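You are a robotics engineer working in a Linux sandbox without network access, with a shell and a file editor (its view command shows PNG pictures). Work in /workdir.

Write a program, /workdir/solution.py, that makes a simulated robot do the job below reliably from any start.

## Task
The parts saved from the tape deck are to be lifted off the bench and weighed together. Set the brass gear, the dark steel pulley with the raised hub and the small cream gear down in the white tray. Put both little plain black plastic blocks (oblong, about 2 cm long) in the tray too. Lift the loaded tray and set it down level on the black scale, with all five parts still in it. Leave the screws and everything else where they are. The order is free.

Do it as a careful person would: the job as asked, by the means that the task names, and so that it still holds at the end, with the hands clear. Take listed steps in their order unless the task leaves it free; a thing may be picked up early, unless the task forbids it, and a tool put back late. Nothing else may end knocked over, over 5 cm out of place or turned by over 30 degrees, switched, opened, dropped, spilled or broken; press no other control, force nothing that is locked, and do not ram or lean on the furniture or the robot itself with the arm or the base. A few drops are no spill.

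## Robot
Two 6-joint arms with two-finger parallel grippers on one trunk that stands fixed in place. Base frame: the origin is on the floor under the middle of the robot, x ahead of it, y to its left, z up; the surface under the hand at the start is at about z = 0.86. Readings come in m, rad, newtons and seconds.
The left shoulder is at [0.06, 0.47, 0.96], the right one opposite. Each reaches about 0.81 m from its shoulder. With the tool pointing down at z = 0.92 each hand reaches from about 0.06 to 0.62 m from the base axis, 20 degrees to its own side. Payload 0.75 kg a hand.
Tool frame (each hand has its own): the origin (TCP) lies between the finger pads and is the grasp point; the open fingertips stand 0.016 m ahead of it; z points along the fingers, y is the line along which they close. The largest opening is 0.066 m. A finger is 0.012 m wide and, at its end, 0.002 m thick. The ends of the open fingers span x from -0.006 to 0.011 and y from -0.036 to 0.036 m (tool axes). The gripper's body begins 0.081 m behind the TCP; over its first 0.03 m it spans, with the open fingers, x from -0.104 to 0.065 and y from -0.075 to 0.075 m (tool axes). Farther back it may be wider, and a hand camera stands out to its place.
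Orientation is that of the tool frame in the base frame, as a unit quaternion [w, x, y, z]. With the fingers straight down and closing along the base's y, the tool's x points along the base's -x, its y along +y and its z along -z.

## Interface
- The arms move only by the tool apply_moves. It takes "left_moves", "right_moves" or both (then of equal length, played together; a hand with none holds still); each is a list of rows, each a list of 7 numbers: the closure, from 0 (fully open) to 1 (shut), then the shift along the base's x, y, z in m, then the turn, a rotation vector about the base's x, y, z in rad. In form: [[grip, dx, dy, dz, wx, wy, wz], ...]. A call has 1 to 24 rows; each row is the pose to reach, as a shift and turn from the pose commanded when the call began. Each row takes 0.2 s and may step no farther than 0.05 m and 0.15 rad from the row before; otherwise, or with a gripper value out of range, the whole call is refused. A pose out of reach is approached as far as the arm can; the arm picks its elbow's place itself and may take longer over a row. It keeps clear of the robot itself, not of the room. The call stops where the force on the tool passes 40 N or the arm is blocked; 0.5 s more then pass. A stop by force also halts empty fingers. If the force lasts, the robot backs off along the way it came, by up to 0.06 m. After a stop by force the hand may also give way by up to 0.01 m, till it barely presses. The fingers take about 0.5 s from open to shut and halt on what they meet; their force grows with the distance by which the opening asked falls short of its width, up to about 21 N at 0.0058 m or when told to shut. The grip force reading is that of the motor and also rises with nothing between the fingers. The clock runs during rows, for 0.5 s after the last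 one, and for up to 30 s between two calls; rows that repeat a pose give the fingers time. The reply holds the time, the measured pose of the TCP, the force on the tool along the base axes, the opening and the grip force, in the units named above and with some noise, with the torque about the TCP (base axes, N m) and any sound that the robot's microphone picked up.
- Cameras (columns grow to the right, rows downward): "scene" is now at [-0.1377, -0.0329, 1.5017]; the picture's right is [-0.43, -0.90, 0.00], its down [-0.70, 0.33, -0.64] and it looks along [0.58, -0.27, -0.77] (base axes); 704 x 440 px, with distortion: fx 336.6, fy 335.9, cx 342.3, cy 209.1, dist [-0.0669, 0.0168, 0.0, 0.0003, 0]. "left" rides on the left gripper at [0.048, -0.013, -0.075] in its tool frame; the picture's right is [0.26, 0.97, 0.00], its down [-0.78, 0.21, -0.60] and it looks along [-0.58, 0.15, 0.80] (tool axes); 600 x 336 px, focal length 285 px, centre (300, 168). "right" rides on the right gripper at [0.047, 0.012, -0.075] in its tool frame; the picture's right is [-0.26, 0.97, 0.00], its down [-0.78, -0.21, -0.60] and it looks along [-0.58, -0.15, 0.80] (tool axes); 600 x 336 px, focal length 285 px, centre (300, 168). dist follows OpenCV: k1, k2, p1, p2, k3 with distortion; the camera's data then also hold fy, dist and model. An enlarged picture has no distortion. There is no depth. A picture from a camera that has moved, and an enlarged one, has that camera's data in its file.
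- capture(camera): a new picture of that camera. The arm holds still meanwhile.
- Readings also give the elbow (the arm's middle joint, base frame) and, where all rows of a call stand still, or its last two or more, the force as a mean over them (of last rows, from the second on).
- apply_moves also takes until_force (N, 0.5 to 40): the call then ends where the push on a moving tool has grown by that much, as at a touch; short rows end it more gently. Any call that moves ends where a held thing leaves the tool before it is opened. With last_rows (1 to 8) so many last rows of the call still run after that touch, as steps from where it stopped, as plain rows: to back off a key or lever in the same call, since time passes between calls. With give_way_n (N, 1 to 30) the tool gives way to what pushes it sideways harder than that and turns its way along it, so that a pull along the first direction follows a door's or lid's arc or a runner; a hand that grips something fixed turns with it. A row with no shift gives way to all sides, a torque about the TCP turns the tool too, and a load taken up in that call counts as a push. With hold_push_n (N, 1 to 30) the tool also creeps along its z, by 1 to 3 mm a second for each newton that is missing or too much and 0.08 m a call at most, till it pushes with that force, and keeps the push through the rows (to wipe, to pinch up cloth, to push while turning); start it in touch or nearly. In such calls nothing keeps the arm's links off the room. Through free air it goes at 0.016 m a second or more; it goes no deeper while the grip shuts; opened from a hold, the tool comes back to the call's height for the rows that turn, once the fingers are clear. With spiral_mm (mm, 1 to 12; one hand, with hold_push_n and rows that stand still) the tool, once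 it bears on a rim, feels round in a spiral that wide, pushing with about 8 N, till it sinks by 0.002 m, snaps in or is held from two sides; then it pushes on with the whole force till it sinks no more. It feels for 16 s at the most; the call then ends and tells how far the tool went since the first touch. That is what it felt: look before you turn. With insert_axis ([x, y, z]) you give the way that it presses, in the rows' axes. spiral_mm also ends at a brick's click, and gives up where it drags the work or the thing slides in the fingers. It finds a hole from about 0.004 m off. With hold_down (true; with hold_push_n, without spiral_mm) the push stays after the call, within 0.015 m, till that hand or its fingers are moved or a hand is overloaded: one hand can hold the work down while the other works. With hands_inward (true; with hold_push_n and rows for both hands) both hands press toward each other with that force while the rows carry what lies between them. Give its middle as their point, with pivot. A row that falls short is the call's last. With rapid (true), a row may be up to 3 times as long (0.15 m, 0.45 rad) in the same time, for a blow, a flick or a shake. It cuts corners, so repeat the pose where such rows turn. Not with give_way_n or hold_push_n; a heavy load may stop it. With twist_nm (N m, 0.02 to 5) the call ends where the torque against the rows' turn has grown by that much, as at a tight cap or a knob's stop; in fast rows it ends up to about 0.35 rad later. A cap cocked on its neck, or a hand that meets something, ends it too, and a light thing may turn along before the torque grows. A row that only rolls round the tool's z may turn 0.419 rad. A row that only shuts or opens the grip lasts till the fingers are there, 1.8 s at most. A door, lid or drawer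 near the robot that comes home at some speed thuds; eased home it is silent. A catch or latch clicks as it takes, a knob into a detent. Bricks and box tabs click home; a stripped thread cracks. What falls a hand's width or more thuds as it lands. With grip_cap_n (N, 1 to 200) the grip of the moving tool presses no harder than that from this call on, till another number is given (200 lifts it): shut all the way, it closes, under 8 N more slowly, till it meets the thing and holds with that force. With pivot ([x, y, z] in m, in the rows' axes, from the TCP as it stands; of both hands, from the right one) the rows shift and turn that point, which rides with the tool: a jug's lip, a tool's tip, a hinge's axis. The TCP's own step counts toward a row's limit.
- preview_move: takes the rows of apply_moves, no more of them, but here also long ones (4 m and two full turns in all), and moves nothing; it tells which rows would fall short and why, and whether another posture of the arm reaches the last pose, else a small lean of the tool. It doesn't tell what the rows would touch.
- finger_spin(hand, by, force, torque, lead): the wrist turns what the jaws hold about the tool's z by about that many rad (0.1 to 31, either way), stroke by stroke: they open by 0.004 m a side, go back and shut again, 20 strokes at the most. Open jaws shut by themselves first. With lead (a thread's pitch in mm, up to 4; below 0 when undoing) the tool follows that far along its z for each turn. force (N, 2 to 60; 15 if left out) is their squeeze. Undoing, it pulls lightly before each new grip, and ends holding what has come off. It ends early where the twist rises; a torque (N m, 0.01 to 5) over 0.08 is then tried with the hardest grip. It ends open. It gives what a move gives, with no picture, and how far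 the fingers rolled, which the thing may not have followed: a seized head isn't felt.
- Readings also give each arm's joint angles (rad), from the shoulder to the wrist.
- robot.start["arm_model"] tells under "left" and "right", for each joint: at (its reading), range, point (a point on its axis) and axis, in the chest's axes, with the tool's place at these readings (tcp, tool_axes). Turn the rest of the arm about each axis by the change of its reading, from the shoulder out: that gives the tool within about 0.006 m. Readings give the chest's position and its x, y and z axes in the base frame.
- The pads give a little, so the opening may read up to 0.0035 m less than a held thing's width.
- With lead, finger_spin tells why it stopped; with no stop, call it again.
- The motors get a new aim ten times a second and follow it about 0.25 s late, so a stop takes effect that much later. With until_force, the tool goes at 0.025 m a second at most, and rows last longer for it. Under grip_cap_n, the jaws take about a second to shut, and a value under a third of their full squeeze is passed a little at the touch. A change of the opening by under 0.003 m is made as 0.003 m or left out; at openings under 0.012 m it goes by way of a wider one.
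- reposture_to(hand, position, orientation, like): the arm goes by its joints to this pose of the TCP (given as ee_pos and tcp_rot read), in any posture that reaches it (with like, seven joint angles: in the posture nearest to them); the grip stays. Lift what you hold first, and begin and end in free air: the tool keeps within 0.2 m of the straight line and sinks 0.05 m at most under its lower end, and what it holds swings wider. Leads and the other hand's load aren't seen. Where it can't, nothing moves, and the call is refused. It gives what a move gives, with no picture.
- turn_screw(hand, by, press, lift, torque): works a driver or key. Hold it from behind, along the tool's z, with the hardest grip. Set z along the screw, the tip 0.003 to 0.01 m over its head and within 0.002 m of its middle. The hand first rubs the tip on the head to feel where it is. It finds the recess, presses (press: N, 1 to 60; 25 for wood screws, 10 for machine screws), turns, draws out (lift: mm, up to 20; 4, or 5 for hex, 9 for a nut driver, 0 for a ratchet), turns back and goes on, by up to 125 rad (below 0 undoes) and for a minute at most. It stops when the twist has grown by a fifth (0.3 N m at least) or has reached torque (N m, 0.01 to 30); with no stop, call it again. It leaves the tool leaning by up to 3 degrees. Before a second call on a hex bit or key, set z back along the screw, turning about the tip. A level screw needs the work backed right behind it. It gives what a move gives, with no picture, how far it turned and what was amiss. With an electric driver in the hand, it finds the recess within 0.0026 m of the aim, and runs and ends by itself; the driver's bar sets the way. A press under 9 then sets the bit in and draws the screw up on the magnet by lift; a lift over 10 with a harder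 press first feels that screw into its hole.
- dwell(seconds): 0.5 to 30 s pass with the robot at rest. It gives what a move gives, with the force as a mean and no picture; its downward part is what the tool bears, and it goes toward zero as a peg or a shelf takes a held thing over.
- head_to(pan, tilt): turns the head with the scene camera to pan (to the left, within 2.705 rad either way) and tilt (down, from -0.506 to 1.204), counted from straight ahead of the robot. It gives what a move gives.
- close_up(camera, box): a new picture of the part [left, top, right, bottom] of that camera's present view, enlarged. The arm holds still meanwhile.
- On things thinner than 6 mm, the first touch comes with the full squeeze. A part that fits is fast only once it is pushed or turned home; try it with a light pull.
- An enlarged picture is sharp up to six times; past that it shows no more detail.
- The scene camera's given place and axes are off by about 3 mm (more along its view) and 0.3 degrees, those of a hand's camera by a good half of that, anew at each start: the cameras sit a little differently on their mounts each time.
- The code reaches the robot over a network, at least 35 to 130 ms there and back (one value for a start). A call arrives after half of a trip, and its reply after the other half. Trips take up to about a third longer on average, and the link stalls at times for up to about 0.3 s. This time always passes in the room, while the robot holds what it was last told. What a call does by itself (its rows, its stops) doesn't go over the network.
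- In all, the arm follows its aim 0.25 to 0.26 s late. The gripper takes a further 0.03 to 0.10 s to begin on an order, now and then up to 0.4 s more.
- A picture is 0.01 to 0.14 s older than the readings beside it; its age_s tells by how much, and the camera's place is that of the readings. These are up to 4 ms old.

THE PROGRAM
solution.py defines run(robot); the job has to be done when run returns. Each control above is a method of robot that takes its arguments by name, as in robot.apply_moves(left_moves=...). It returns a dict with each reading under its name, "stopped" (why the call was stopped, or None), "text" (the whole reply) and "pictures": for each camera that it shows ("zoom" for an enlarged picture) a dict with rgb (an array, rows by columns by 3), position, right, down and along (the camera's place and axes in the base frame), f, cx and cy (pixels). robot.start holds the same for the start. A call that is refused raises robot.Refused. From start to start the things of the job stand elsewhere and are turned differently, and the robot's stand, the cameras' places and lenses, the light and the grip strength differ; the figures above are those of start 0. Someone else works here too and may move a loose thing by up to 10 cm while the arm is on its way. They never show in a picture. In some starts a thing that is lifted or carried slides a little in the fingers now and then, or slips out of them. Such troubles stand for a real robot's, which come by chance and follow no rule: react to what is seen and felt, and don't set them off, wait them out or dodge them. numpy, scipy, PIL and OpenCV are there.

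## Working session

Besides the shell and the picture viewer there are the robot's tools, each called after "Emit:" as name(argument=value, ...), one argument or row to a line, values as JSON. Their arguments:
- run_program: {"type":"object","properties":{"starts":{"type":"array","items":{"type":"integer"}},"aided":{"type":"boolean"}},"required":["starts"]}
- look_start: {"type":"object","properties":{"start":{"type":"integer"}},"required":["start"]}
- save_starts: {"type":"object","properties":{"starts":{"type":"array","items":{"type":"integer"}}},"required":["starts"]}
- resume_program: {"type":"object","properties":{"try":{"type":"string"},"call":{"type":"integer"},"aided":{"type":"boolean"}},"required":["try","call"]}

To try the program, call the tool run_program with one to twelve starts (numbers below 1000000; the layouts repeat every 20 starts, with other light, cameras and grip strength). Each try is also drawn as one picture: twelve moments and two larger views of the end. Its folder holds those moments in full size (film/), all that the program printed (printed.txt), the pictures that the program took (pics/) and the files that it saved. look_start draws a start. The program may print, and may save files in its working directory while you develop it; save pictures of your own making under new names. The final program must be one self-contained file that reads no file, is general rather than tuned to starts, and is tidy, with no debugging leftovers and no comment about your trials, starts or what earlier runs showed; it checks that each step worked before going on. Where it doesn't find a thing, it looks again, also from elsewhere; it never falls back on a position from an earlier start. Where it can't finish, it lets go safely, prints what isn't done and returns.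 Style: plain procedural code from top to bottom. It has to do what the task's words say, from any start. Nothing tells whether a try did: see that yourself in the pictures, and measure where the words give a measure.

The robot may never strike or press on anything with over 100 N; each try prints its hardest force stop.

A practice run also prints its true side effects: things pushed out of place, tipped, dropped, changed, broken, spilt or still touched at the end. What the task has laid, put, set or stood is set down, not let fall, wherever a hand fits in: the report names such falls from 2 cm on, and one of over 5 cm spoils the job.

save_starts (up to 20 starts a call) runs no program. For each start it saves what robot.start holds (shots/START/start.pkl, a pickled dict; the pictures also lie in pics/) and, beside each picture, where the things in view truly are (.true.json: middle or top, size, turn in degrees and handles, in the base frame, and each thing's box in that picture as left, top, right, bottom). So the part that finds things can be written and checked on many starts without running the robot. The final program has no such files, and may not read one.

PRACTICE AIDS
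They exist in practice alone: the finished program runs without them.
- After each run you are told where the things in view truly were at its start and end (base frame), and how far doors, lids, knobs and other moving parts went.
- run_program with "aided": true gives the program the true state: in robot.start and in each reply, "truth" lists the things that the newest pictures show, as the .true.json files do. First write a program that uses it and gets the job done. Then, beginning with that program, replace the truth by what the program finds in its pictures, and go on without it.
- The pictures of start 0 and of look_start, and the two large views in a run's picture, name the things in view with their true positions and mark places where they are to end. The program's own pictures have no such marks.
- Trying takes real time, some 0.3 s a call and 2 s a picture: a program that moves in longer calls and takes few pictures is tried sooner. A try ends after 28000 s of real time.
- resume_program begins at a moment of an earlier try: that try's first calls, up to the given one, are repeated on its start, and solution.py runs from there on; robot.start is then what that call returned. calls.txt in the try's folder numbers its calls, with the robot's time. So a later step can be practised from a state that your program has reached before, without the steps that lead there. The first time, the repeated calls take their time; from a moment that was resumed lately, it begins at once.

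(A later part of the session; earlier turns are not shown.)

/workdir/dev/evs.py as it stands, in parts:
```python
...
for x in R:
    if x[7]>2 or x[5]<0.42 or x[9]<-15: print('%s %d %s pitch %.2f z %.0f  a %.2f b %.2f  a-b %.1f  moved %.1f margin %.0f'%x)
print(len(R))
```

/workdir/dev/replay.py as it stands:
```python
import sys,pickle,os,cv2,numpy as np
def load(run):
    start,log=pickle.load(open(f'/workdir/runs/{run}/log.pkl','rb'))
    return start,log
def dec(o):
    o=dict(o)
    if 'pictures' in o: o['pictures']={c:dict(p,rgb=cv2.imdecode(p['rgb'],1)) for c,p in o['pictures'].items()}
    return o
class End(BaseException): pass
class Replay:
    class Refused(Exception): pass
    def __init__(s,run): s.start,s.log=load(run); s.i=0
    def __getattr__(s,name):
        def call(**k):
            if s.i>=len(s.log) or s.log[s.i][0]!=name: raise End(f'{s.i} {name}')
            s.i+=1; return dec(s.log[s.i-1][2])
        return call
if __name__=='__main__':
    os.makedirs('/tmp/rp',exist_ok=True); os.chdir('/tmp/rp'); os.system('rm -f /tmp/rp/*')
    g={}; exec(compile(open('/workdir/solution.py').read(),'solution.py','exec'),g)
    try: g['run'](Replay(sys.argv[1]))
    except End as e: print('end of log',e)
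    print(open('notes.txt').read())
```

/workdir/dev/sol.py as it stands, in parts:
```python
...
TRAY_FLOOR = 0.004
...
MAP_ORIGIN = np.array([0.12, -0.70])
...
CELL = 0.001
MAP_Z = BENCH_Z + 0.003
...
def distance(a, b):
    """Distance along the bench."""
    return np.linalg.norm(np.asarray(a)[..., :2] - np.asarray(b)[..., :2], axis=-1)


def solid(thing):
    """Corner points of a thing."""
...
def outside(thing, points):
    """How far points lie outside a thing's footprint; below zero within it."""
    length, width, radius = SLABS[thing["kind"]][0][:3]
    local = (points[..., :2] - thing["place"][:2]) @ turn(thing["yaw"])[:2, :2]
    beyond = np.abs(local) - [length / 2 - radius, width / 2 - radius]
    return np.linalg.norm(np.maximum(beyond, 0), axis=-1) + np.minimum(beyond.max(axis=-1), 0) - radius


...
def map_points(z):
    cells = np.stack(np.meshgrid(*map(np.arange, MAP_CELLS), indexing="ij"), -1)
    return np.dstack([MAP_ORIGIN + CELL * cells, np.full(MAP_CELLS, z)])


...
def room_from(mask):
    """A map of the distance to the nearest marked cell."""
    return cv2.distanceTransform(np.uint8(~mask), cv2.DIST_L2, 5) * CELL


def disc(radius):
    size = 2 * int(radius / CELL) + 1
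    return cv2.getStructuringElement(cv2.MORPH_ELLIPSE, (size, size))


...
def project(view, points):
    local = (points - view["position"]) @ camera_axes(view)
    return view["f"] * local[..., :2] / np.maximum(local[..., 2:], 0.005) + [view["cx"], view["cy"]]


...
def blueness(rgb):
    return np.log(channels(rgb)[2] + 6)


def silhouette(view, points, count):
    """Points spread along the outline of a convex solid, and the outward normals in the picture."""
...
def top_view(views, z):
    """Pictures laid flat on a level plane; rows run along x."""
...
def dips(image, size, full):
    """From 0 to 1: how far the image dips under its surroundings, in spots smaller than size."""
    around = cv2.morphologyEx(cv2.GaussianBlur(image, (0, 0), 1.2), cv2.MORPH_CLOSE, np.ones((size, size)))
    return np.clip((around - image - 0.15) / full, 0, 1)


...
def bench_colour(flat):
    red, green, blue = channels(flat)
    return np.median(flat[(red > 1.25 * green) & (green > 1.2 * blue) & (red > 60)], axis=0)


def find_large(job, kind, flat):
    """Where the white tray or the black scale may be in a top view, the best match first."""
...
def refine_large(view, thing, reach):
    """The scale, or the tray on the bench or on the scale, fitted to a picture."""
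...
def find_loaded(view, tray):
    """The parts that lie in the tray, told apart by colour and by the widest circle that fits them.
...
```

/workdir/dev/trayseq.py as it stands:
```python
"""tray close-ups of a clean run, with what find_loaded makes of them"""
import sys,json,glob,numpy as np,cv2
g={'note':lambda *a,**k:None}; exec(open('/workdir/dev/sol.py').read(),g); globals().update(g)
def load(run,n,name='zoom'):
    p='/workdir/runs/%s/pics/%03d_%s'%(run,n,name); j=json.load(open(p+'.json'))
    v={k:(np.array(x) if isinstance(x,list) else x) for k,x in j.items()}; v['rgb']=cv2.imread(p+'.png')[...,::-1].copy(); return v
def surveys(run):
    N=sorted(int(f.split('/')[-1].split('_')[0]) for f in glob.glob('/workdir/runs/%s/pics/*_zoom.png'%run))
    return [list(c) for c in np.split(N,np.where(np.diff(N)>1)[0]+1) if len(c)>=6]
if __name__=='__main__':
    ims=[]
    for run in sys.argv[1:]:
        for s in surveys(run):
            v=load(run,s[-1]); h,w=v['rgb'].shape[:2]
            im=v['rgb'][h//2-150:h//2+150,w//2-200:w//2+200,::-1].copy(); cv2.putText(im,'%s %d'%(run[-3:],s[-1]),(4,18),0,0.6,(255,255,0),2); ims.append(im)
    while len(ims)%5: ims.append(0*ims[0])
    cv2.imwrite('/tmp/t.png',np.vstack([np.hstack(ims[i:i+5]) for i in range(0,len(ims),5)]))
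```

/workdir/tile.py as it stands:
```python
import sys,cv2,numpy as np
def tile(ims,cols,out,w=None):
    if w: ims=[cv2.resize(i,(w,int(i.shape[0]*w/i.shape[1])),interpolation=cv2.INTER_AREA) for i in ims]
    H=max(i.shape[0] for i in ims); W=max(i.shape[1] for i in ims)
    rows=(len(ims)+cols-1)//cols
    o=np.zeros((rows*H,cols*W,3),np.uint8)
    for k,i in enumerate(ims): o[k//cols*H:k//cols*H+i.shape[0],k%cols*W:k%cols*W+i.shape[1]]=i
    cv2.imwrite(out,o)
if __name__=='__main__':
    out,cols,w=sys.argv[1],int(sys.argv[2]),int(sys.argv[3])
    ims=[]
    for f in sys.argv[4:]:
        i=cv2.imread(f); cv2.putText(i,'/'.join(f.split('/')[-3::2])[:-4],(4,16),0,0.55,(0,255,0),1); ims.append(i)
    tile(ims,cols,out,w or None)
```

View /tmp/t.png

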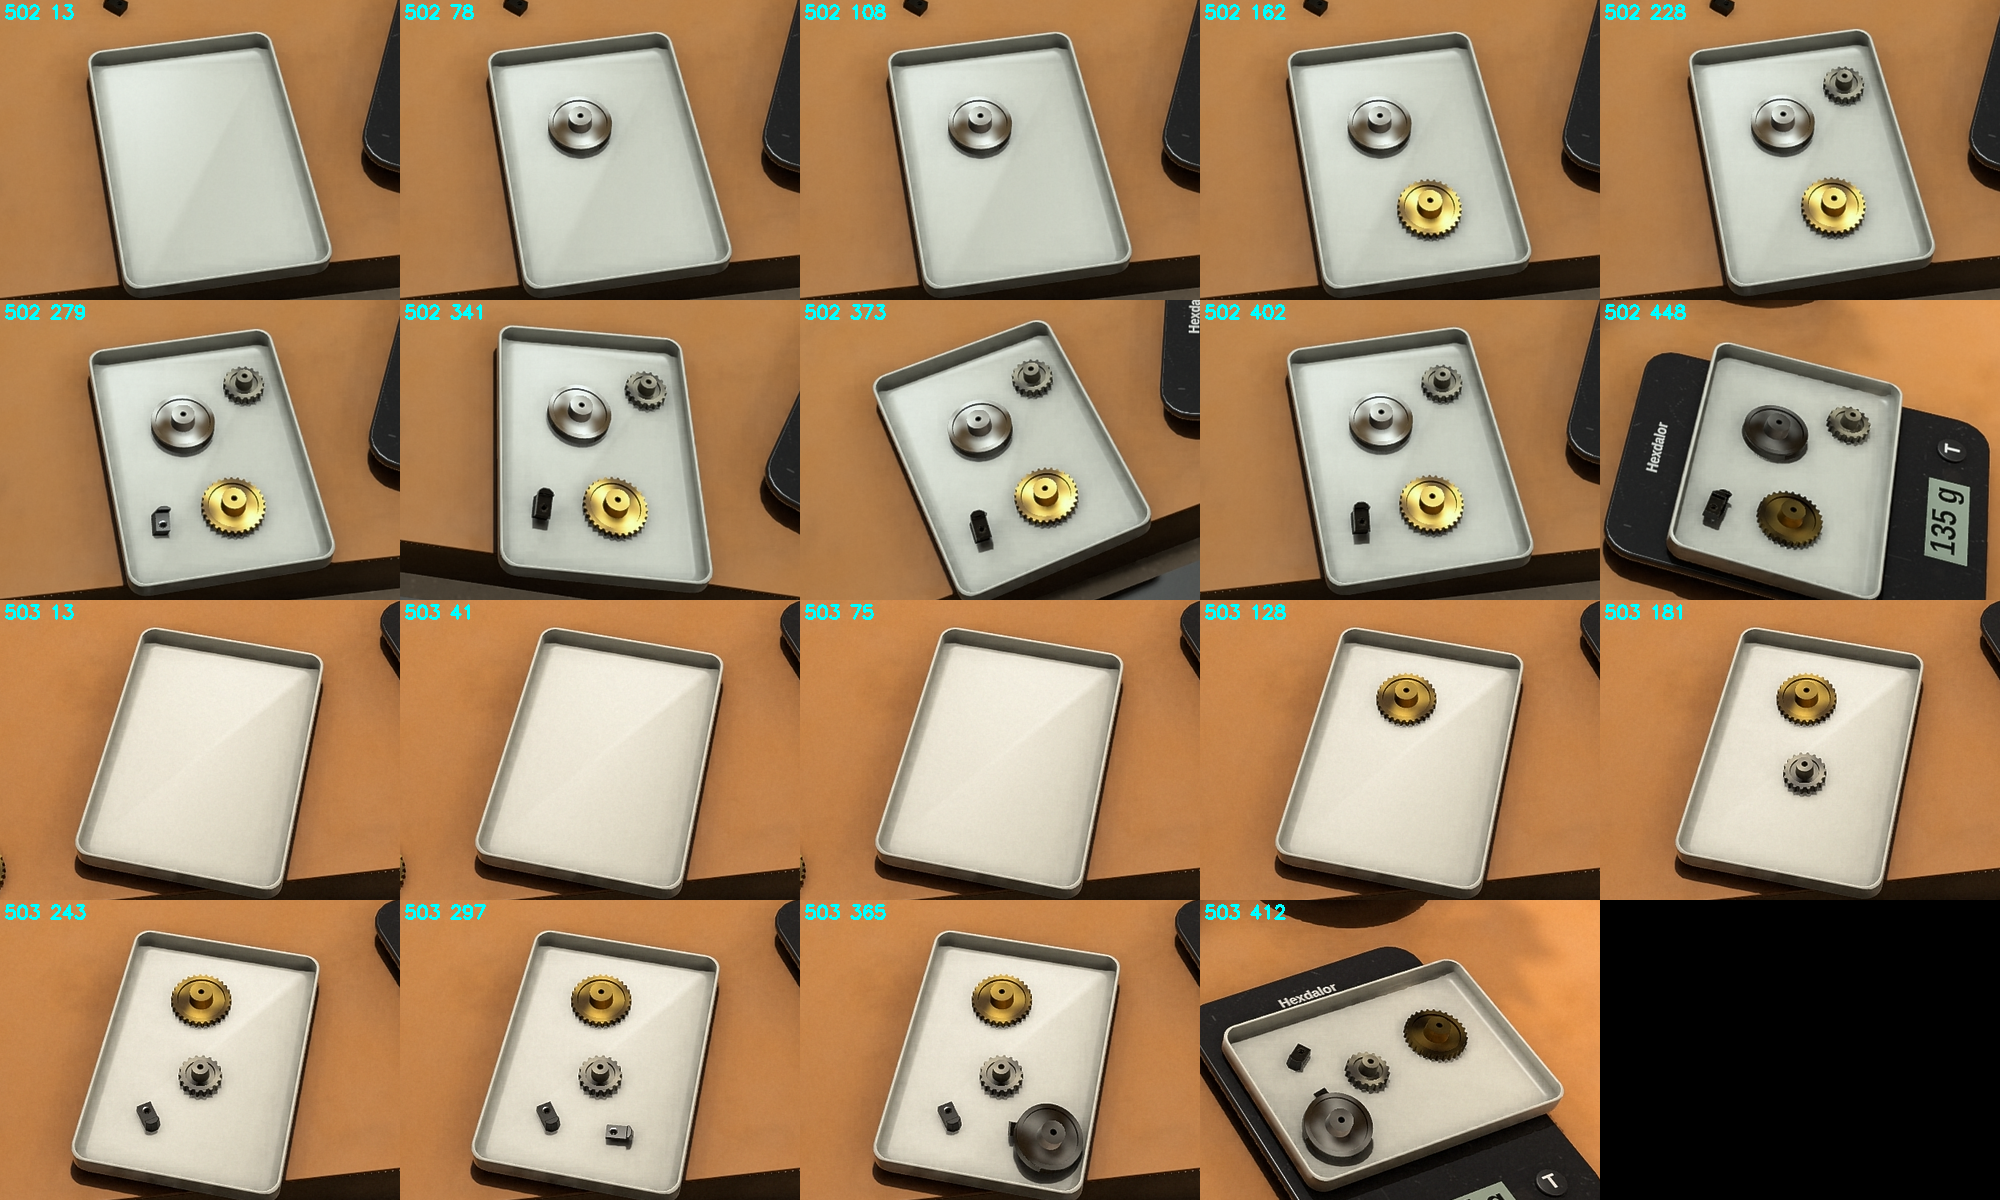

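```bash
cd /workdir; cat dev/evl.py; ls dev/trays | wc -l; ls runs/020_start503/pics | grep -E "(left|right).png" | head -14 | tr '\n' ' '; sed -n 20,68p runs/020_start503/calls.txt | awk '{printf "%s:%s:%s ",$1,$2,substr($4,1,3)}'; cd runs/020_start503/pics; python3 ../../../tile.py /tmp/t.png 3 600 $(ls | grep -E "(left|right).png" | sed -n 3,11p)
```

```text
import sys,pickle,numpy as np,cv2
cv2.setNumThreads(1)
from multiprocessing import Pool
g={'note':None}; exec(open('/workdir/dev/sol.py').read(),g)
D=pickle.load(open('/workdir/dev/trays.pkl','rb'))
K={'brass gear':'gear','drive pulley':'pulley','nylon pinion':'pinion','catch block':'block'}
sc=[]
g['note']=lambda tag,*a,**k: sc.append(a) if tag=='in tray' else None
def one(o):
    view=dict(o['view'],rgb=cv2.imdecode(o['view']['rgb'],1))
    for k in ('position','right','down','along'): view[k]=np.array(view[k])
    tt=[t for t in o['truth'] if t['name']=='drip tray' and 'centre' in t]
    if not tt: return None
    T=dict(kind='tray',place=np.array(tt[0]['centre']),yaw=np.radians(tt[0]['yaw']))
    true=sorted(K[t['name']] for t in o['truth'] if t['name'] in K and g['outside'](T,np.array(t['centre']))<0)
    T['place'][2]=0.86 if T['place'][2]<0.878 else 0.878
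    tray=g['refine_large'](view,T,0.03)
    sc.clear()
    got=sorted(p['kind'] for p in g['find_loaded'](view,tray))
    return o['run'],o['n'],true,got,list(sc),tray,T
pos={};neg={}
D=[o for o in D if o['truth'] and (o['run'][:3]!='015' or o['n']<20) and o['run'][:3]>'008']
with Pool(2) as P: R=[r for r in P.map(one,D) if r]
for run,n,true,got,s,tray,T in R:
    left=list(true)
    for k,v in s:
        if k in left: left.remove(k); pos.setdefault(k,[]).append((round(float(v),2),run,n))
        else: neg.setdefault(k,[]).append((round(float(v),2),run,n))
    if got!=true: print(run,n,true,got)
    if tray['place'][2]>0.87: print('  on scale',run,np.round((tray['place']-T['place'])[:2]*1000),round(np.degrees(g['wrap'](tray['yaw']-T['yaw'],np.pi)),1), 'before',np.round((prev['place']-Tp['place'])[:2]*1000))
    prev,Tp=tray,T
for k in pos: print(k,len(pos[k]),'pos',sorted(pos[k])[:2],'max',max(pos[k]),'neg',sorted(neg[k])[-3:])
0
000_left.png 000_right.png 016_left.png 018_left.png 027_left.png 046_left.png 059_left.png 080_left.png 093_left.png 133_left.png 145_left.png 184_right.png 186_right.png 193_right.png 20:24.1:app 21:25.1:app 22:26.4:app 23:26.5:cap 24:28.0:app 25:29.8:app 26:31.1:app 27:32.3:app 28:35.0:app 29:35.1:clo 30:35.2:clo 31:35.4:clo 32:35.5:clo 33:35.6:clo 34:35.8:clo 35:36.5:clo 36:37.0:clo 37:41.8:app 38:42.9:app 39:44.1:app 40:44.2:cap 41:45.1:app 42:46.0:app 43:47.0:app 44:48.0:app 45:49.1:app 46:49.9:app 47:50.8:app 48:51.8:app 49:52.6:app 50:53.5:app 51:53.6:cap 52:54.9:app 53:57.1:app 54:58.4:app 55:60.2:app 56:61.4:app 57:64.1:app 58:64.2:clo 59:64.3:clo 60:64.5:clo 61:64.6:clo 62:64.8:clo 63:64.9:clo 64:65.6:clo 65:66.2:clo 66:71.6:app 67:72.7:app 68:73.9:app ls: cannot access 'dev/trays': No such file or directory
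```

View /tmp/t.png

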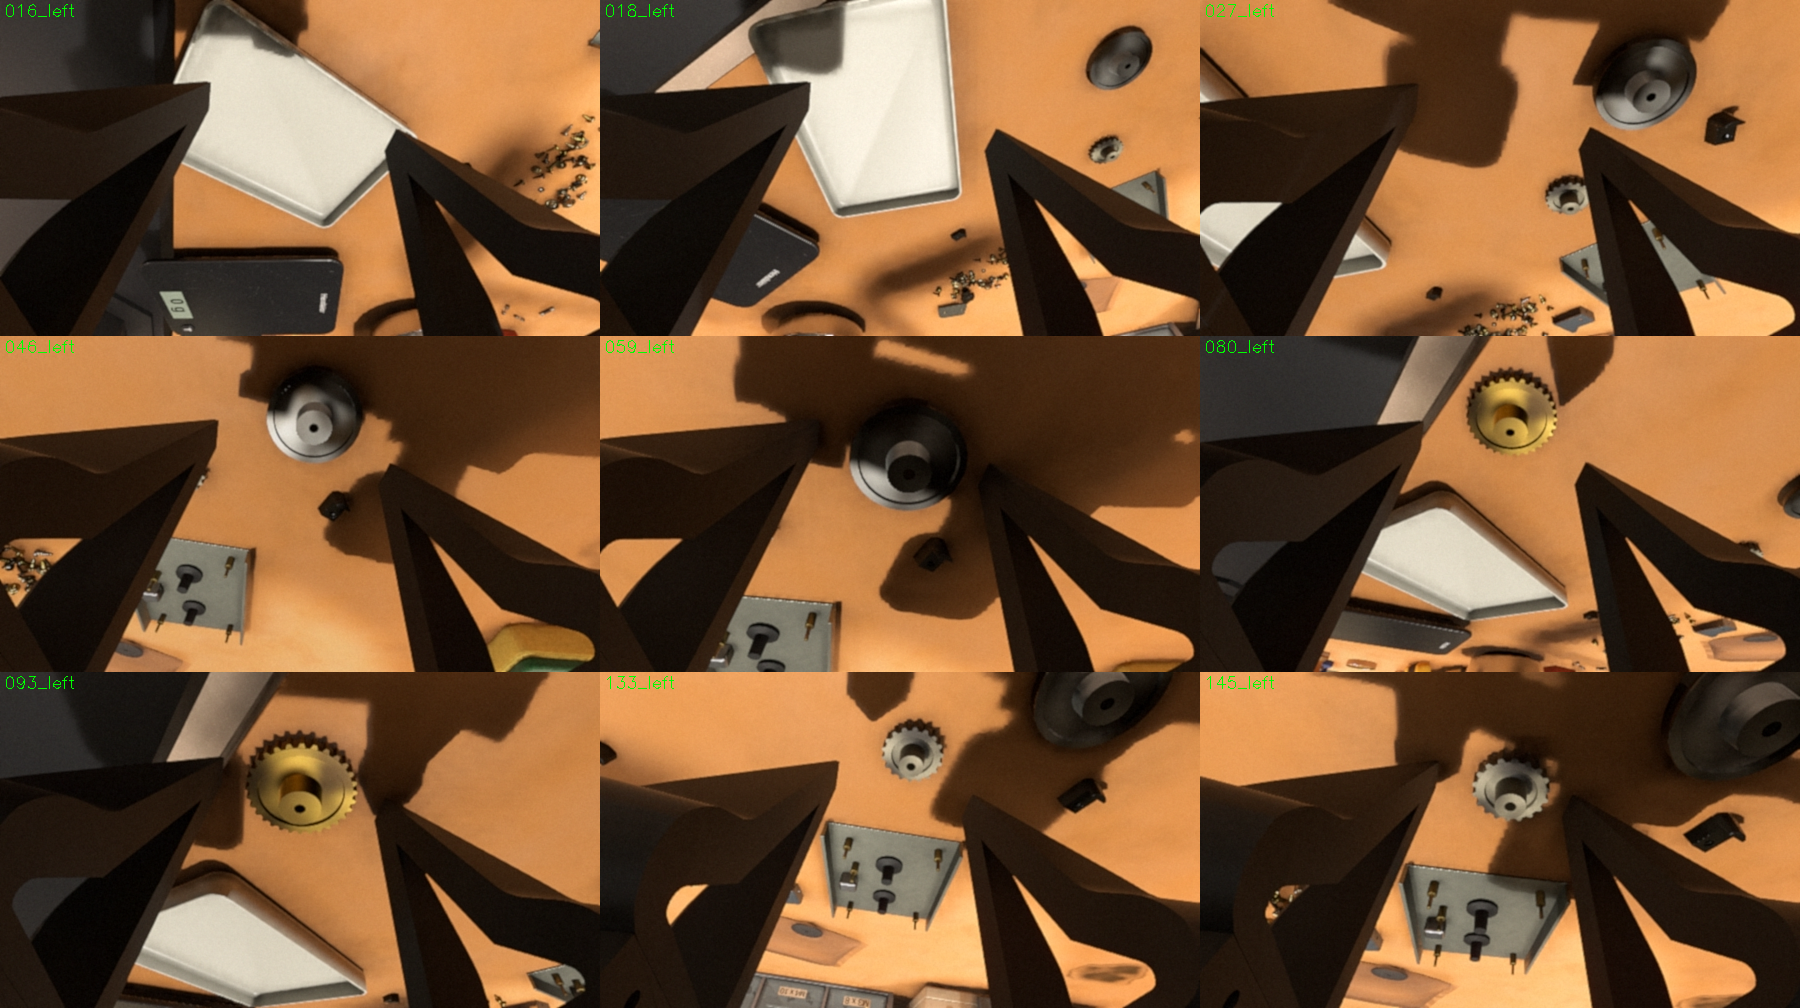

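```bash
cd /workdir; cat > dev/trays2.py <<'E'
"""tray close-ups of clean runs -> dev/trays2.pkl (view, fitted tray)"""
import sys,pickle; sys.path.insert(0,'/workdir/dev')
from trayseq import *
cv2.setNumThreads(1)
from multiprocessing import Pool
def one(run):
    out=[]
    for s in surveys(run):
        V=[load(run,n) for n in s]; tiles=[v for v in V if abs(v['f']-V[0]['f'])<12]
        flat=top_view(tiles,MAP_Z); job={'bench':bench_colour(flat)}; t=find_large(job,'tray',flat)[0]
        if s==surveys(run)[-1]: t['place'][2]+=0.018
        t=refine_large(V[-1],t,0.03); out.append((run,s[-1],dict(V[-1],rgb=cv2.imencode('.png',V[-1]['rgb'])[1]),t,''.join(p['kind'][1] for p in find_loaded(V[-1],t))))
    return out
with Pool(2) as P: R=P.map(one,[r.split('/')[-1] for a in sys.argv[2:] for r in sorted(glob.glob('/workdir/runs/'+a))],1)
pickle.dump(sum(R,[]),open(sys.argv[1],'wb'))
for r in R: print(r[0][0],[x[4] for x in r])
E
python3 dev/trays2.py dev/trays2.pkl '020_*'; cat dev/trays.py | head -20
```

```text
020_start500 ['e', 'eu', '', 'eui', 'eui', 'euil', 'euill']
020_start501 ['', 'u', 'e', 'eui', 'euil', 'euill', 'euill']
020_start502 ['', 'u', 'u', 'eu', 'eui', 'eui', 'euil', 'euil', 'euil', 'euil']
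020_start503 ['', '', '', 'e', 'ei', 'eil', 'eil', 'euill', 'euill']
020_start504 ['', 'u', 'eu', 'eui', 'euil', 'euill', 'euill']
020_start505 ['', 'u', 'eu', 'eui', 'euil', 'euill', 'euill']
020_start506 ['', 'u', 'eu', 'eui', 'euil', 'euill', 'euill']
020_start507 ['', '', 'eu', 'eui', 'euil', 'euill', 'euill', 'euill']
020_start508 ['', '', 'u', 'eu', 'eu', 'eui', 'euil', 'euill']
020_start509 ['', 'u', 'u', 'ui', 'uil', 'uill', 'euill', 'euill']
import sys,glob,re,os,pickle,numpy as np,cv2
sys.path.insert(0,'/workdir/dev')
from replay import load,dec
out=[]
for d in sorted(glob.glob('/workdir/runs/*')):
    if not os.path.exists(d+'/notes.txt') or not os.path.exists(d+'/log.pkl'): continue
    L=[l for l in open(d+'/notes.txt') if re.match(r'\[\d+\] tray ',l)]
    if not L: continue
    start,log=load(os.path.basename(d))
    for l in L:
        n=int(re.match(r'\[(\d+)\]',l).group(1))
        nums=[float(x) for x in re.findall(r'-?\d+\.?\d*(?:e-?\d+)?',l.split('tray')[1])]
        o=log[n-1][2]
        if 'pictures' not in o or 'zoom' not in o['pictures']: continue
        out.append(dict(run=os.path.basename(d),n=n,view=o['pictures']['zoom'],tray=dict(kind='tray',place=np.array(nums[:3]),yaw=np.radians(nums[3])),truth=o.get('truth')))
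pickle.dump(out,open('/workdir/dev/trays.pkl','wb'))
print(len(out),sum(o['truth'] is not None for o in out))
t=[o for o in out if o['truth']][5]['truth']; print(str(t)[:900])
```

```bash
cd /workdir; cat > /tmp/z.py <<'E'
import sys,pickle; sys.path.insert(0,'/workdir/dev')
from trayseq import *
D=pickle.load(open('/workdir/dev/trays2.pkl','rb')); ims=[]
for run,ks in (('500',(0,1,2,3,4)),('501',(1,2,3)),('507',(1,2)),('508',(1,5,6,7)),('509',(2,))):
    R=[d for d in D if d[0].endswith(run)]
    for k in ks:
        r,n,v,t,s=R[k]; im=cv2.imdecode(v['rgb'],1)[...,::-1].copy()
        for uv in project(v,silhouette(v,solid(t),60)[0]): cv2.circle(im,tuple(np.int32(uv)),1,(0,255,0),-1)
        h,w=im.shape[:2]; im=im[h//2-150:h//2+150,w//2-200:w//2+200].copy(); cv2.putText(im,'%s %d %s'%(run,n,s),(4,18),0,0.6,(255,255,0),2); ims.append(im)
cv2.imwrite('/tmp/t.png',np.vstack([np.hstack(ims[i:i+5]) for i in range(0,15,5)]))
E
python3 /tmp/z.py
```

```text
(no output)
```

View /tmp/t.png

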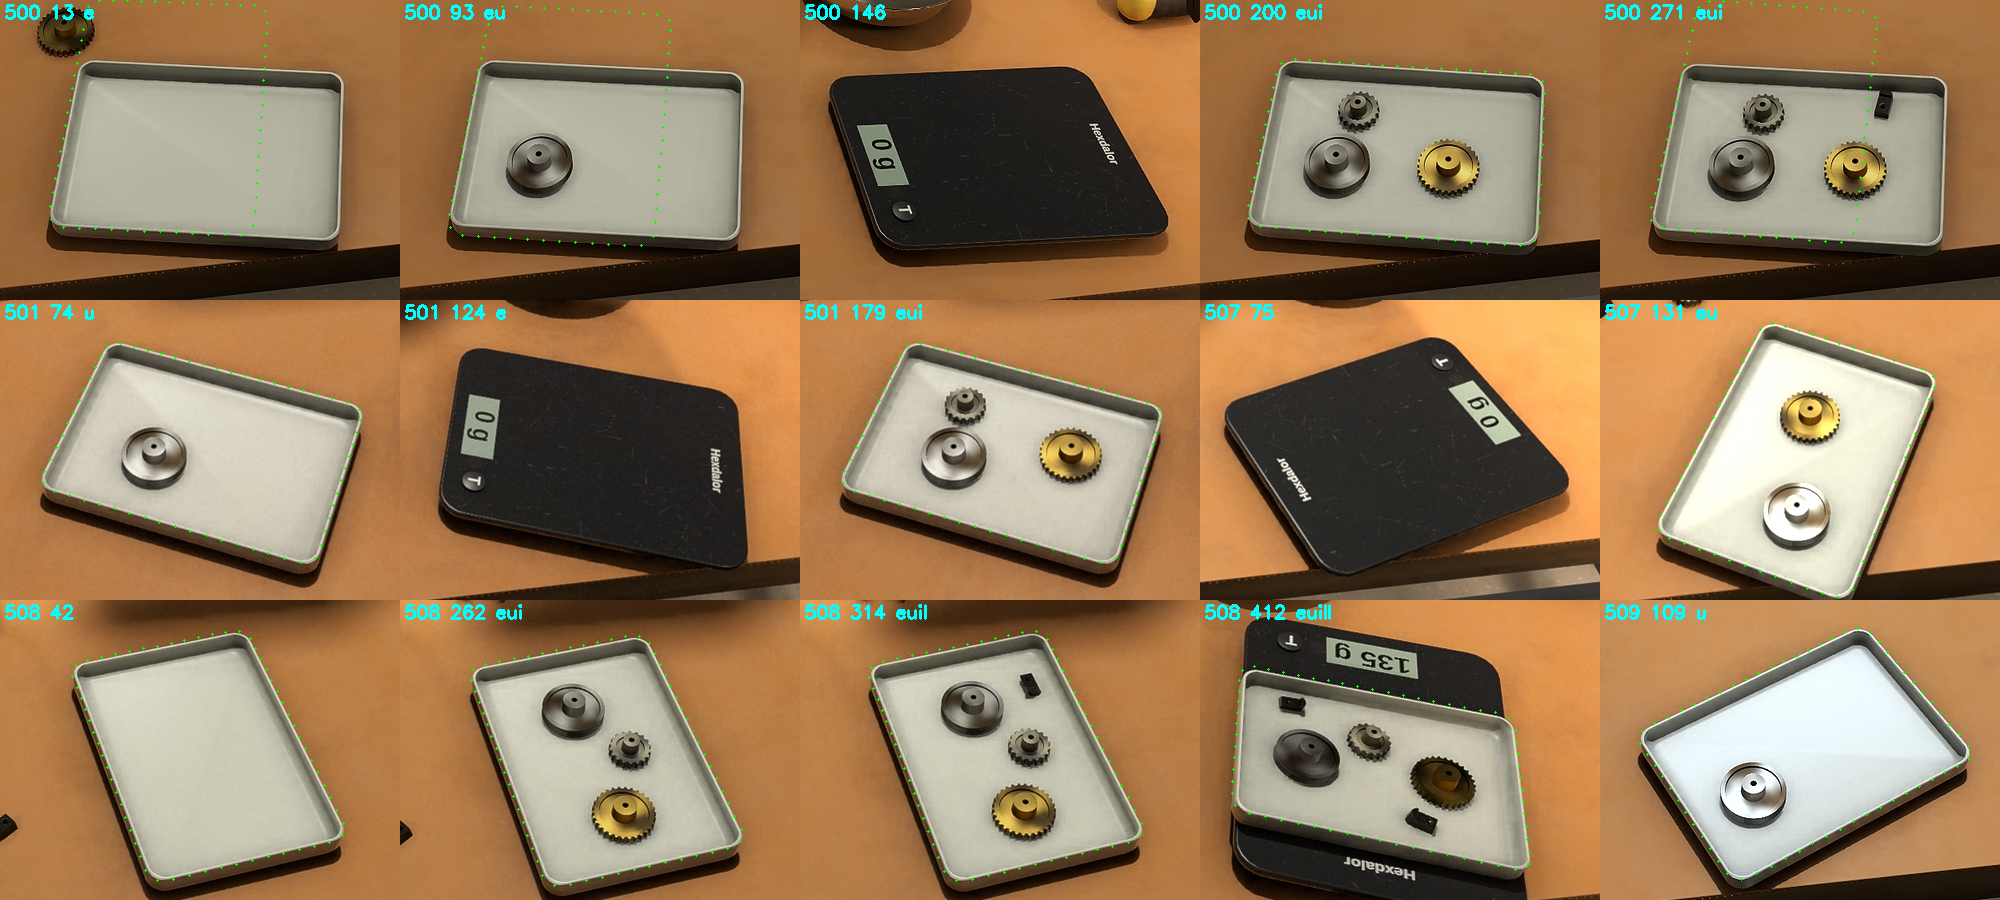

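```bash
cd /workdir; python3 - <<'E'
s=open('dev/trayseq.py').read()
a=s.index('def surveys'); b=s.index("if __name__")
s=s[:a]+'''def surveys(run):
    N=sorted(int(f.split('/')[-1].split('_')[0]) for f in glob.glob('/workdir/runs/%s/pics/*_zoom.png'%run))
    C=np.array([int(l.split()[0]) for l in open('/workdir/runs/%s/calls.txt'%run) if l.split()[3]=='close_up'])
    assert len(C)==len(N)
    return [list(c) for c in np.split(N,np.where(np.diff(C)>1)[0]+1) if len(c)>=6]
'''+s[b:]
open('dev/trayseq.py','w').write(s)
s=open('dev/trays2.py').read().replace("[v for v in V if abs(v['f']-V[0]['f'])<12]","V[:-2]")
open('dev/trays2.py','w').write(s)
E
python3 dev/trays2.py dev/trays2.pkl '020_*'; python3 dev/trays.py | head -1
```

```text
020_start500 ['', 'u', 'u', 'eu', 'eui', 'euil', 'euill', 'euill']
020_start501 ['', 'u', 'eu', 'eui', 'euil', 'euill', 'euill']
020_start502 ['', 'u', 'u', 'eu', 'eui', 'eui', 'euil', 'euil', 'euil', 'euil', 'euil']
020_start503 ['', '', '', 'e', 'ei', 'eil', 'eil', 'euill', 'euill']
020_start504 ['', 'u', 'eu', 'eui', 'euil', 'euill', 'euill']
020_start505 ['', 'u', 'eu', 'eui', 'euil', 'euill', 'euill']
020_start506 ['', 'u', 'eu', 'eui', 'euil', 'euill', 'euill']
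020_start507 ['', 'u', 'eu', 'eui', 'euil', 'euill', 'euill', 'euill']
020_start508 ['', '', 'u', 'eu', 'eu', 'eui', 'euil', 'euill', 'euill']
020_start509 ['', 'u', 'u', 'ui', 'uil', 'uill', 'euill', 'euill']
403 403
```

```bash
cd /workdir; cat > dev/evb.py <<'E'
"""block-in-tray measures"""
import sys,os,pickle,numpy as np,cv2
cv2.setNumThreads(1)
from multiprocessing import Pool
g={'note':lambda *a,**k:None}; exec(open('/workdir/dev/sol.py').read(),g); globals().update(g)
K={'brass gear':'gear','drive pulley':'pulley','nylon pinion':'pinion','catch block':'block'}
def prep(o):
    if isinstance(o,dict):
        view=dict(o['view'],rgb=cv2.imdecode(o['view']['rgb'],1))
        for k in ('position','right','down','along'): view[k]=np.array(view[k])
        tt=[t for t in o['truth'] if t['name']=='drip tray' and 'centre' in t]
        if not tt: return None
        T=dict(kind='tray',place=np.array(tt[0]['centre']),yaw=np.radians(tt[0]['yaw']))
        true=sorted(K[t['name']] for t in o['truth'] if t['name'] in K and outside(T,np.array(t['centre']))<0)
        T['place'][2]=0.86 if T['place'][2]<0.878 else 0.878
        return o['run'],o['n'],dict(view,rgb=o['view']['rgb']),refine_large(view,T,0.03),true
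    r,n,v,t,s=o
    if (r[-3:],n) in (('502',279),('503',297)): s+='l'
    elif r[-3:]=='502' and n>279: return None
    return r,n,v,t,sorted({'e':'gear','u':'pulley','i':'pinion','l':'block'}[c] for c in s)
if __name__=='__main__':
    D=[o for o in pickle.load(open('/workdir/dev/trays.pkl','rb')) if o['truth'] and (o['run'][:3]!='015' or o['n']<20) and o['run'][:3]>'008']+pickle.load(open('/workdir/dev/trays2.pkl','rb'))
    with Pool(2) as P: R=[r for r in P.map(prep,D) if r]
    pickle.dump(R,open('/workdir/dev/trays3.pkl','wb')); print(len(R))
E
python3 dev/evb.py; cat > dev/evb2.py <<'E'
import sys,os,pickle,numpy as np,cv2
cv2.setNumThreads(1)
from multiprocessing import Pool
g={'note':lambda *a,**k:None}; exec(open('/workdir/dev/sol.py').read(),g); globals().update(g)
def one(o):
    r,n,v,tray,true=o; view=dict(v,rgb=cv2.imdecode(v['rgb'],1))
    big=[p for p in find_loaded(view,tray) if p['kind']!='block']
    floor=tray['place'][2]+TRAY_FLOOR
    flat,points=top_view([view],floor+0.004),map_points(floor)
    i,j=np.int32((tray['place'][:2]-MAP_ORIGIN)/CELL); sl=np.s_[max(i-150,0):i+150,max(j-150,0):j+150]
    flat,points=flat[sl],points[sl]
    dark=dips(blueness(flat),51,1.0); free0=outside(tray,points)<-0.007
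    for p in big: free0&=outside(p,points)>0.005
    out={}
    for name,thr,gap in (('.9/0',.9,0),('.9/3',.9,.003),('.7/3',.7,.003),('.7/5',.7,.005),('.5/3',.5,.003),('.5/0',.5,0),('.35/2',.35,.002)):
        free=free0.copy(); vals=[]
        for k in range(3):
            mask=ndimage.binary_fill_holes(cv2.morphologyEx(np.uint8((dark>thr)&free),cv2.MORPH_CLOSE,disc(gap)))
            rad=room_from(~mask); vals.append(rad.max()*1000)
            free&=distance(points,points[rad==rad.max()][0])>0.013
        out[name]=vals
    free=free0.copy(); vals=[]
    for k in range(3):
        m=cv2.filter2D(dark*free,-1,disc(0.007)/disc(0.007).sum()); vals.append(m.max()*10); free&=distance(points,points[m==m.max()][0])>0.013
    out['mass']=vals
    return r[-7:],n,true.count('block'),out
with Pool(2) as P: R=P.map(one,pickle.load(open('/workdir/dev/trays3.pkl','rb')))
for name in R[0][3]:
    pos=sorted((round(float(v),1),r,n) for r,n,c,o in R for v in o[name][:c]); neg=sorted((round(float(v),1),r,n) for r,n,c,o in R for v in o[name][c:])
    print(name,len(pos),'pos',*['%s:%s:%s'%p for p in pos[:5]],'| neg',*['%s:%s:%s'%p for p in neg[-4:]])
E
python3 dev/evb2.py | sed 's/tart//g'
```

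```text
409
.9/0 318 pos 2.0:402:296 2.0:402:306 2.0:402:362 2.0:502:279 2.2:402:334 | neg 5.0:319:264 5.0:319:316 5.0:319:370 5.0:319:423
.9/3 318 pos 2.2:402:296 2.2:402:306 2.8:402:334 2.8:402:362 2.8:503:297 | neg 5.4:319:370 5.4:319:423 6.0:319:216 6.0:412:182
.7/3 318 pos 3.0:402:296 3.0:402:306 3.0:402:334 3.0:402:362 3.2:503:297 | neg 6.0:506:342 6.6:319:216 6.6:400:488 7.0:412:182
.7/5 318 pos 3.6:503:297 3.6:503:365 4.0:211:214 4.0:303:270 4.0:402:296 | neg 6.6:319:216 6.6:400:488 7.0:412:182 7.8:412:182
.5/3 318 pos 3.0:402:306 3.6:402:296 3.6:402:362 3.6:503:297 4.0:503:365 | neg 6.4:506:342 7.0:319:216 7.0:400:488 8.0:412:182
.5/0 318 pos 2.8:402:296 2.8:402:306 2.8:402:334 2.8:402:362 3.0:502:279 | neg 5.8:319:423 6.4:319:216 6.4:506:342 7.0:412:182
.35/2 318 pos 4.0:402:296 4.0:402:362 4.0:503:365 4.2:402:334 4.4:402:306 | neg 6.6:506:342 7.0:319:216 7.2:400:488 8.0:412:182
mass 318 pos 4.5:402:296 4.6:402:362 4.8:402:306 5.0:502:279 5.4:402:334 | neg 8.6:319:370 8.6:319:423 9.3:319:216 9.3:412:182
```

```bash
cd /workdir; python3 - <<'E'
s=open('dev/evb2.py').read()
s=s.replace("vals.append(m.max()*10);","vals.append(m.max()*10); where.append(points[m==m.max()][0]);").replace("    out={}\n","    out={}; where=[]\n").replace("true.count('block'),out","true.count('block'),out,where")
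s=s[:s.index('for name in R[0][3]')]+"pickle.dump(R,open('/tmp/evb.pkl','wb'))\n"
open('dev/evb2.py','w').write(s)
E
python3 dev/evb2.py; cat > /tmp/z.py <<'E'
import pickle,numpy as np,cv2
g={'note':lambda *a,**k:None}; exec(open('/workdir/dev/sol.py').read(),g); globals().update(g)
R=pickle.load(open('/tmp/evb.pkl','rb')); D=pickle.load(open('/workdir/dev/trays3.pkl','rb'))
neg=sorted([(o['mass'][k],i,k) for i,(r,n,c,o,w) in enumerate(R) for k in range(c,3)])[::-1][:24]
pos=sorted([(o['mass'][k],i,k) for i,(r,n,c,o,w) in enumerate(R) for k in range(c)])[:16]
ims=[]
for m,i,k in neg+pos:
    r,n,c,o,w=R[i]; v=D[i][2]; im=cv2.imdecode(v['rgb'],1)[...,::-1]; uv=np.int32(project(v,w[k]+[0,0,.004]))
    im=cv2.resize(cv2.copyMakeBorder(im,60,60,60,60,0)[uv[1]:uv[1]+120,uv[0]:uv[0]+120],None,fx=2,fy=2)
    cv2.putText(im,'%s %s:%d'%('+' if k<c else '-',r[-3:],n),(3,14),0,0.5,(255,255,0),1); cv2.putText(im,'m%.1f %.1f %.1f %.1f'%(m,o['.9/0'][k],o['.5/3'][k],o['.35/2'][k]),(3,234),0,0.5,(255,0,255),2); ims.append(im)
cv2.imwrite('/tmp/t.png',np.vstack([np.hstack(ims[i:i+8]) for i in range(0,40,8)]))
E
python3 /tmp/z.py
```

```text
(no output)
```

View /tmp/t.png

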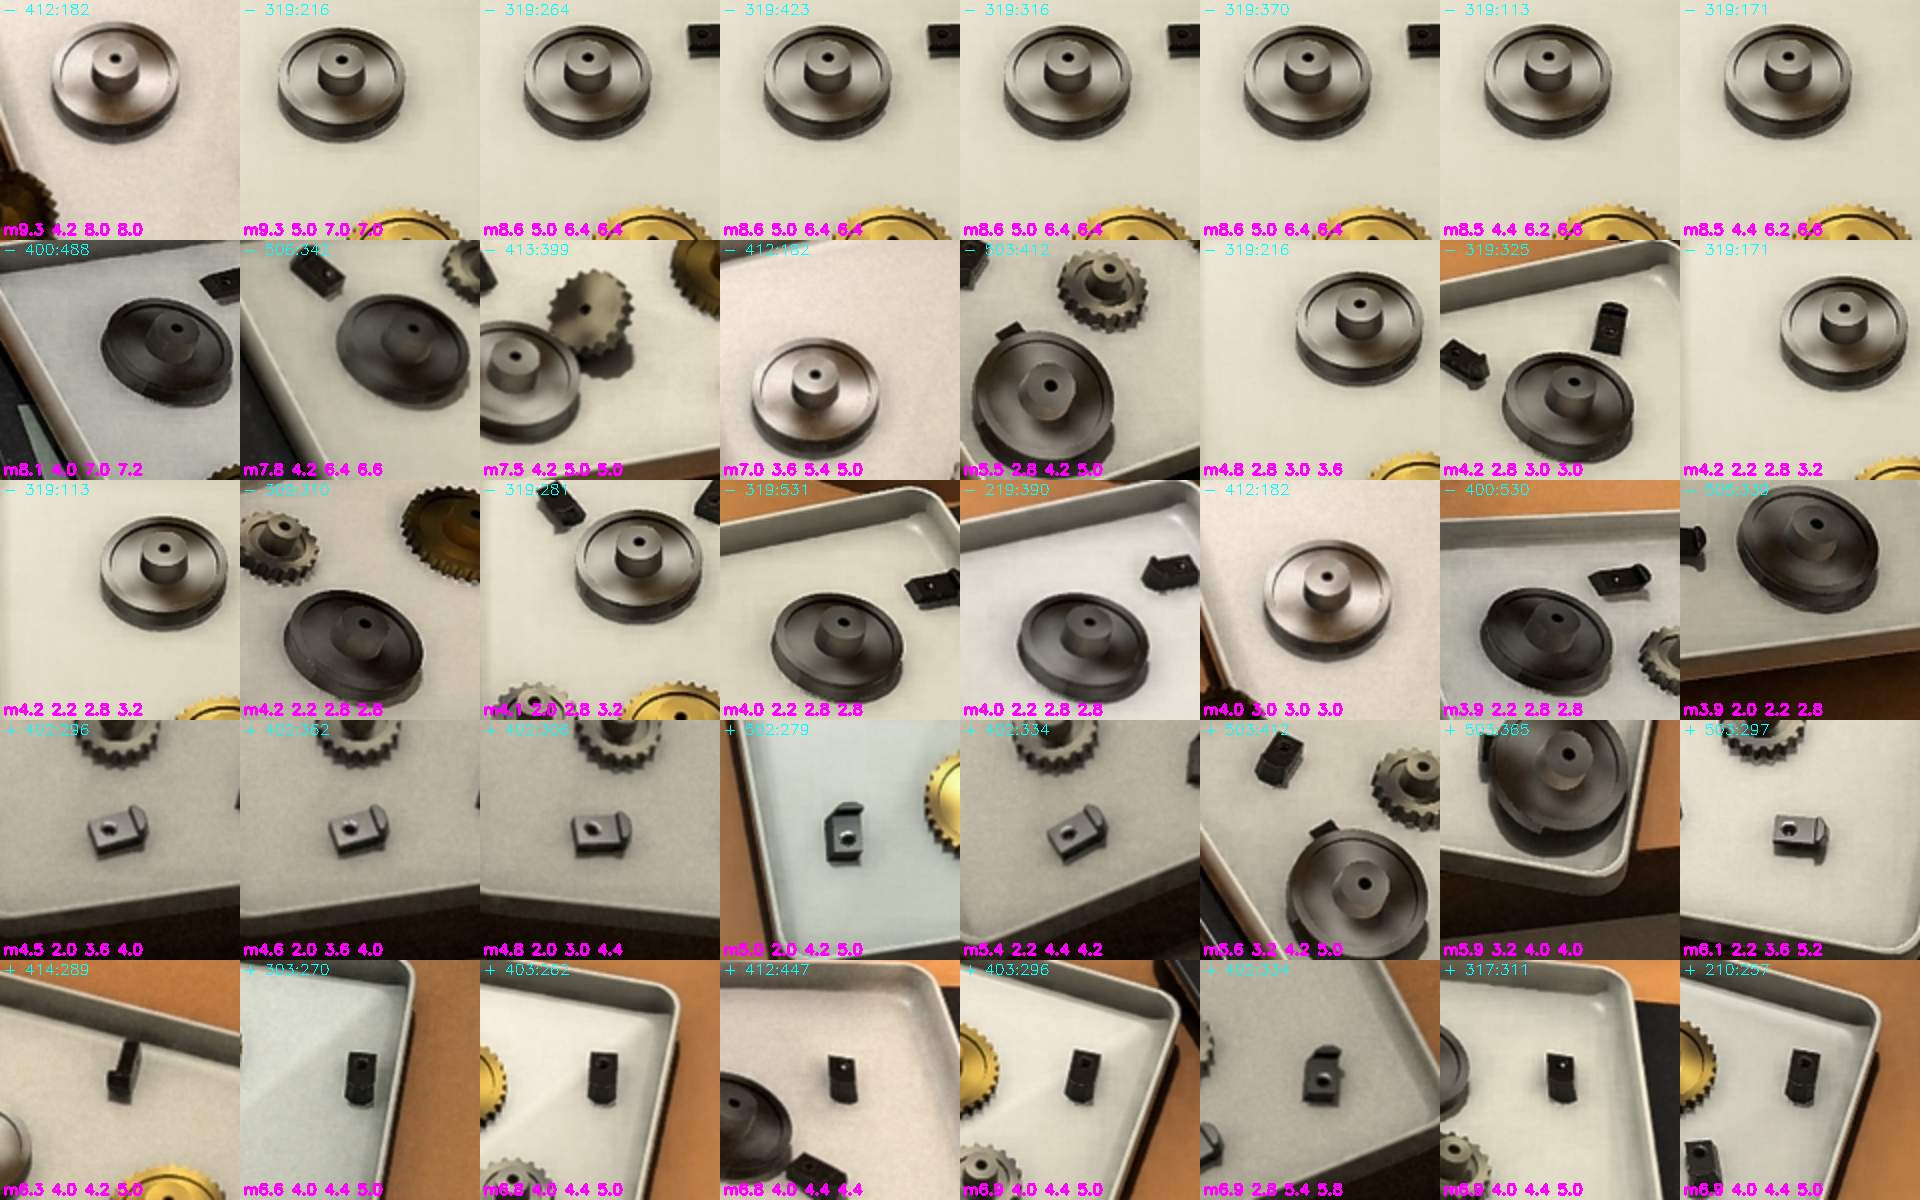

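```bash
cd /workdir; cat > /tmp/z.py <<'E'
import pickle,numpy as np,cv2
g={'note':lambda *a,**k:print(a)}; exec(open('/workdir/dev/sol.py').read(),g); globals().update(g)
D=pickle.load(open('/workdir/dev/trays3.pkl','rb')); ims=[]
for r,n,v,tray,true in D:
    if (r[-3:],n) in (('319',216),('412',182),('506',342),('400',488)):
        view=dict(v,rgb=cv2.imdecode(v['rgb'],1)); L=find_loaded(view,tray); print(r,n,true,[p['kind'] for p in L])
        floor=tray['place'][2]+TRAY_FLOOR; flat=top_view([view],floor+0.004); dark=dips(blueness(flat),51,1.0)
        marked=(dark>0.1)|(cv2.morphologyEx(blueness(flat),cv2.MORPH_GRADIENT,disc(0.001))>0.12)
        im=flat[...,::-1].copy()
        for t in L+[tray]: cv2.polylines(im,[cv2.convexHull(np.int32((solid(t)[:,1::-1]-MAP_ORIGIN[::-1])/CELL))],True,(0,0,255),1)
        i,j=np.int32((tray['place'][:2]-MAP_ORIGIN)/CELL); sl=np.s_[i-110:i+110,j-110:j+110]
        ims.append(cv2.resize(np.vstack([im[sl],cv2.cvtColor(np.uint8(dark*155+marked*100),cv2.COLOR_GRAY2BGR)[sl]]),None,fx=2,fy=2,interpolation=0))
cv2.imwrite('/tmp/t.png',np.hstack(ims))
E
python3 /tmp/z.py | grep -v "in tray"
```

```text
016_start319 216 ['block', 'gear', 'pulley'] ['gear', 'pinion', 'block', 'block']
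018_start412 182 ['pinion', 'pulley'] ['pinion', 'block', 'block']
019_start400 488 ['block', 'block', 'gear', 'pinion', 'pulley'] ['gear', 'pulley', 'pinion', 'block', 'block']
020_start506 342 ['block', 'block', 'gear', 'pinion', 'pulley'] ['gear', 'pulley', 'pinion', 'block', 'block']
```

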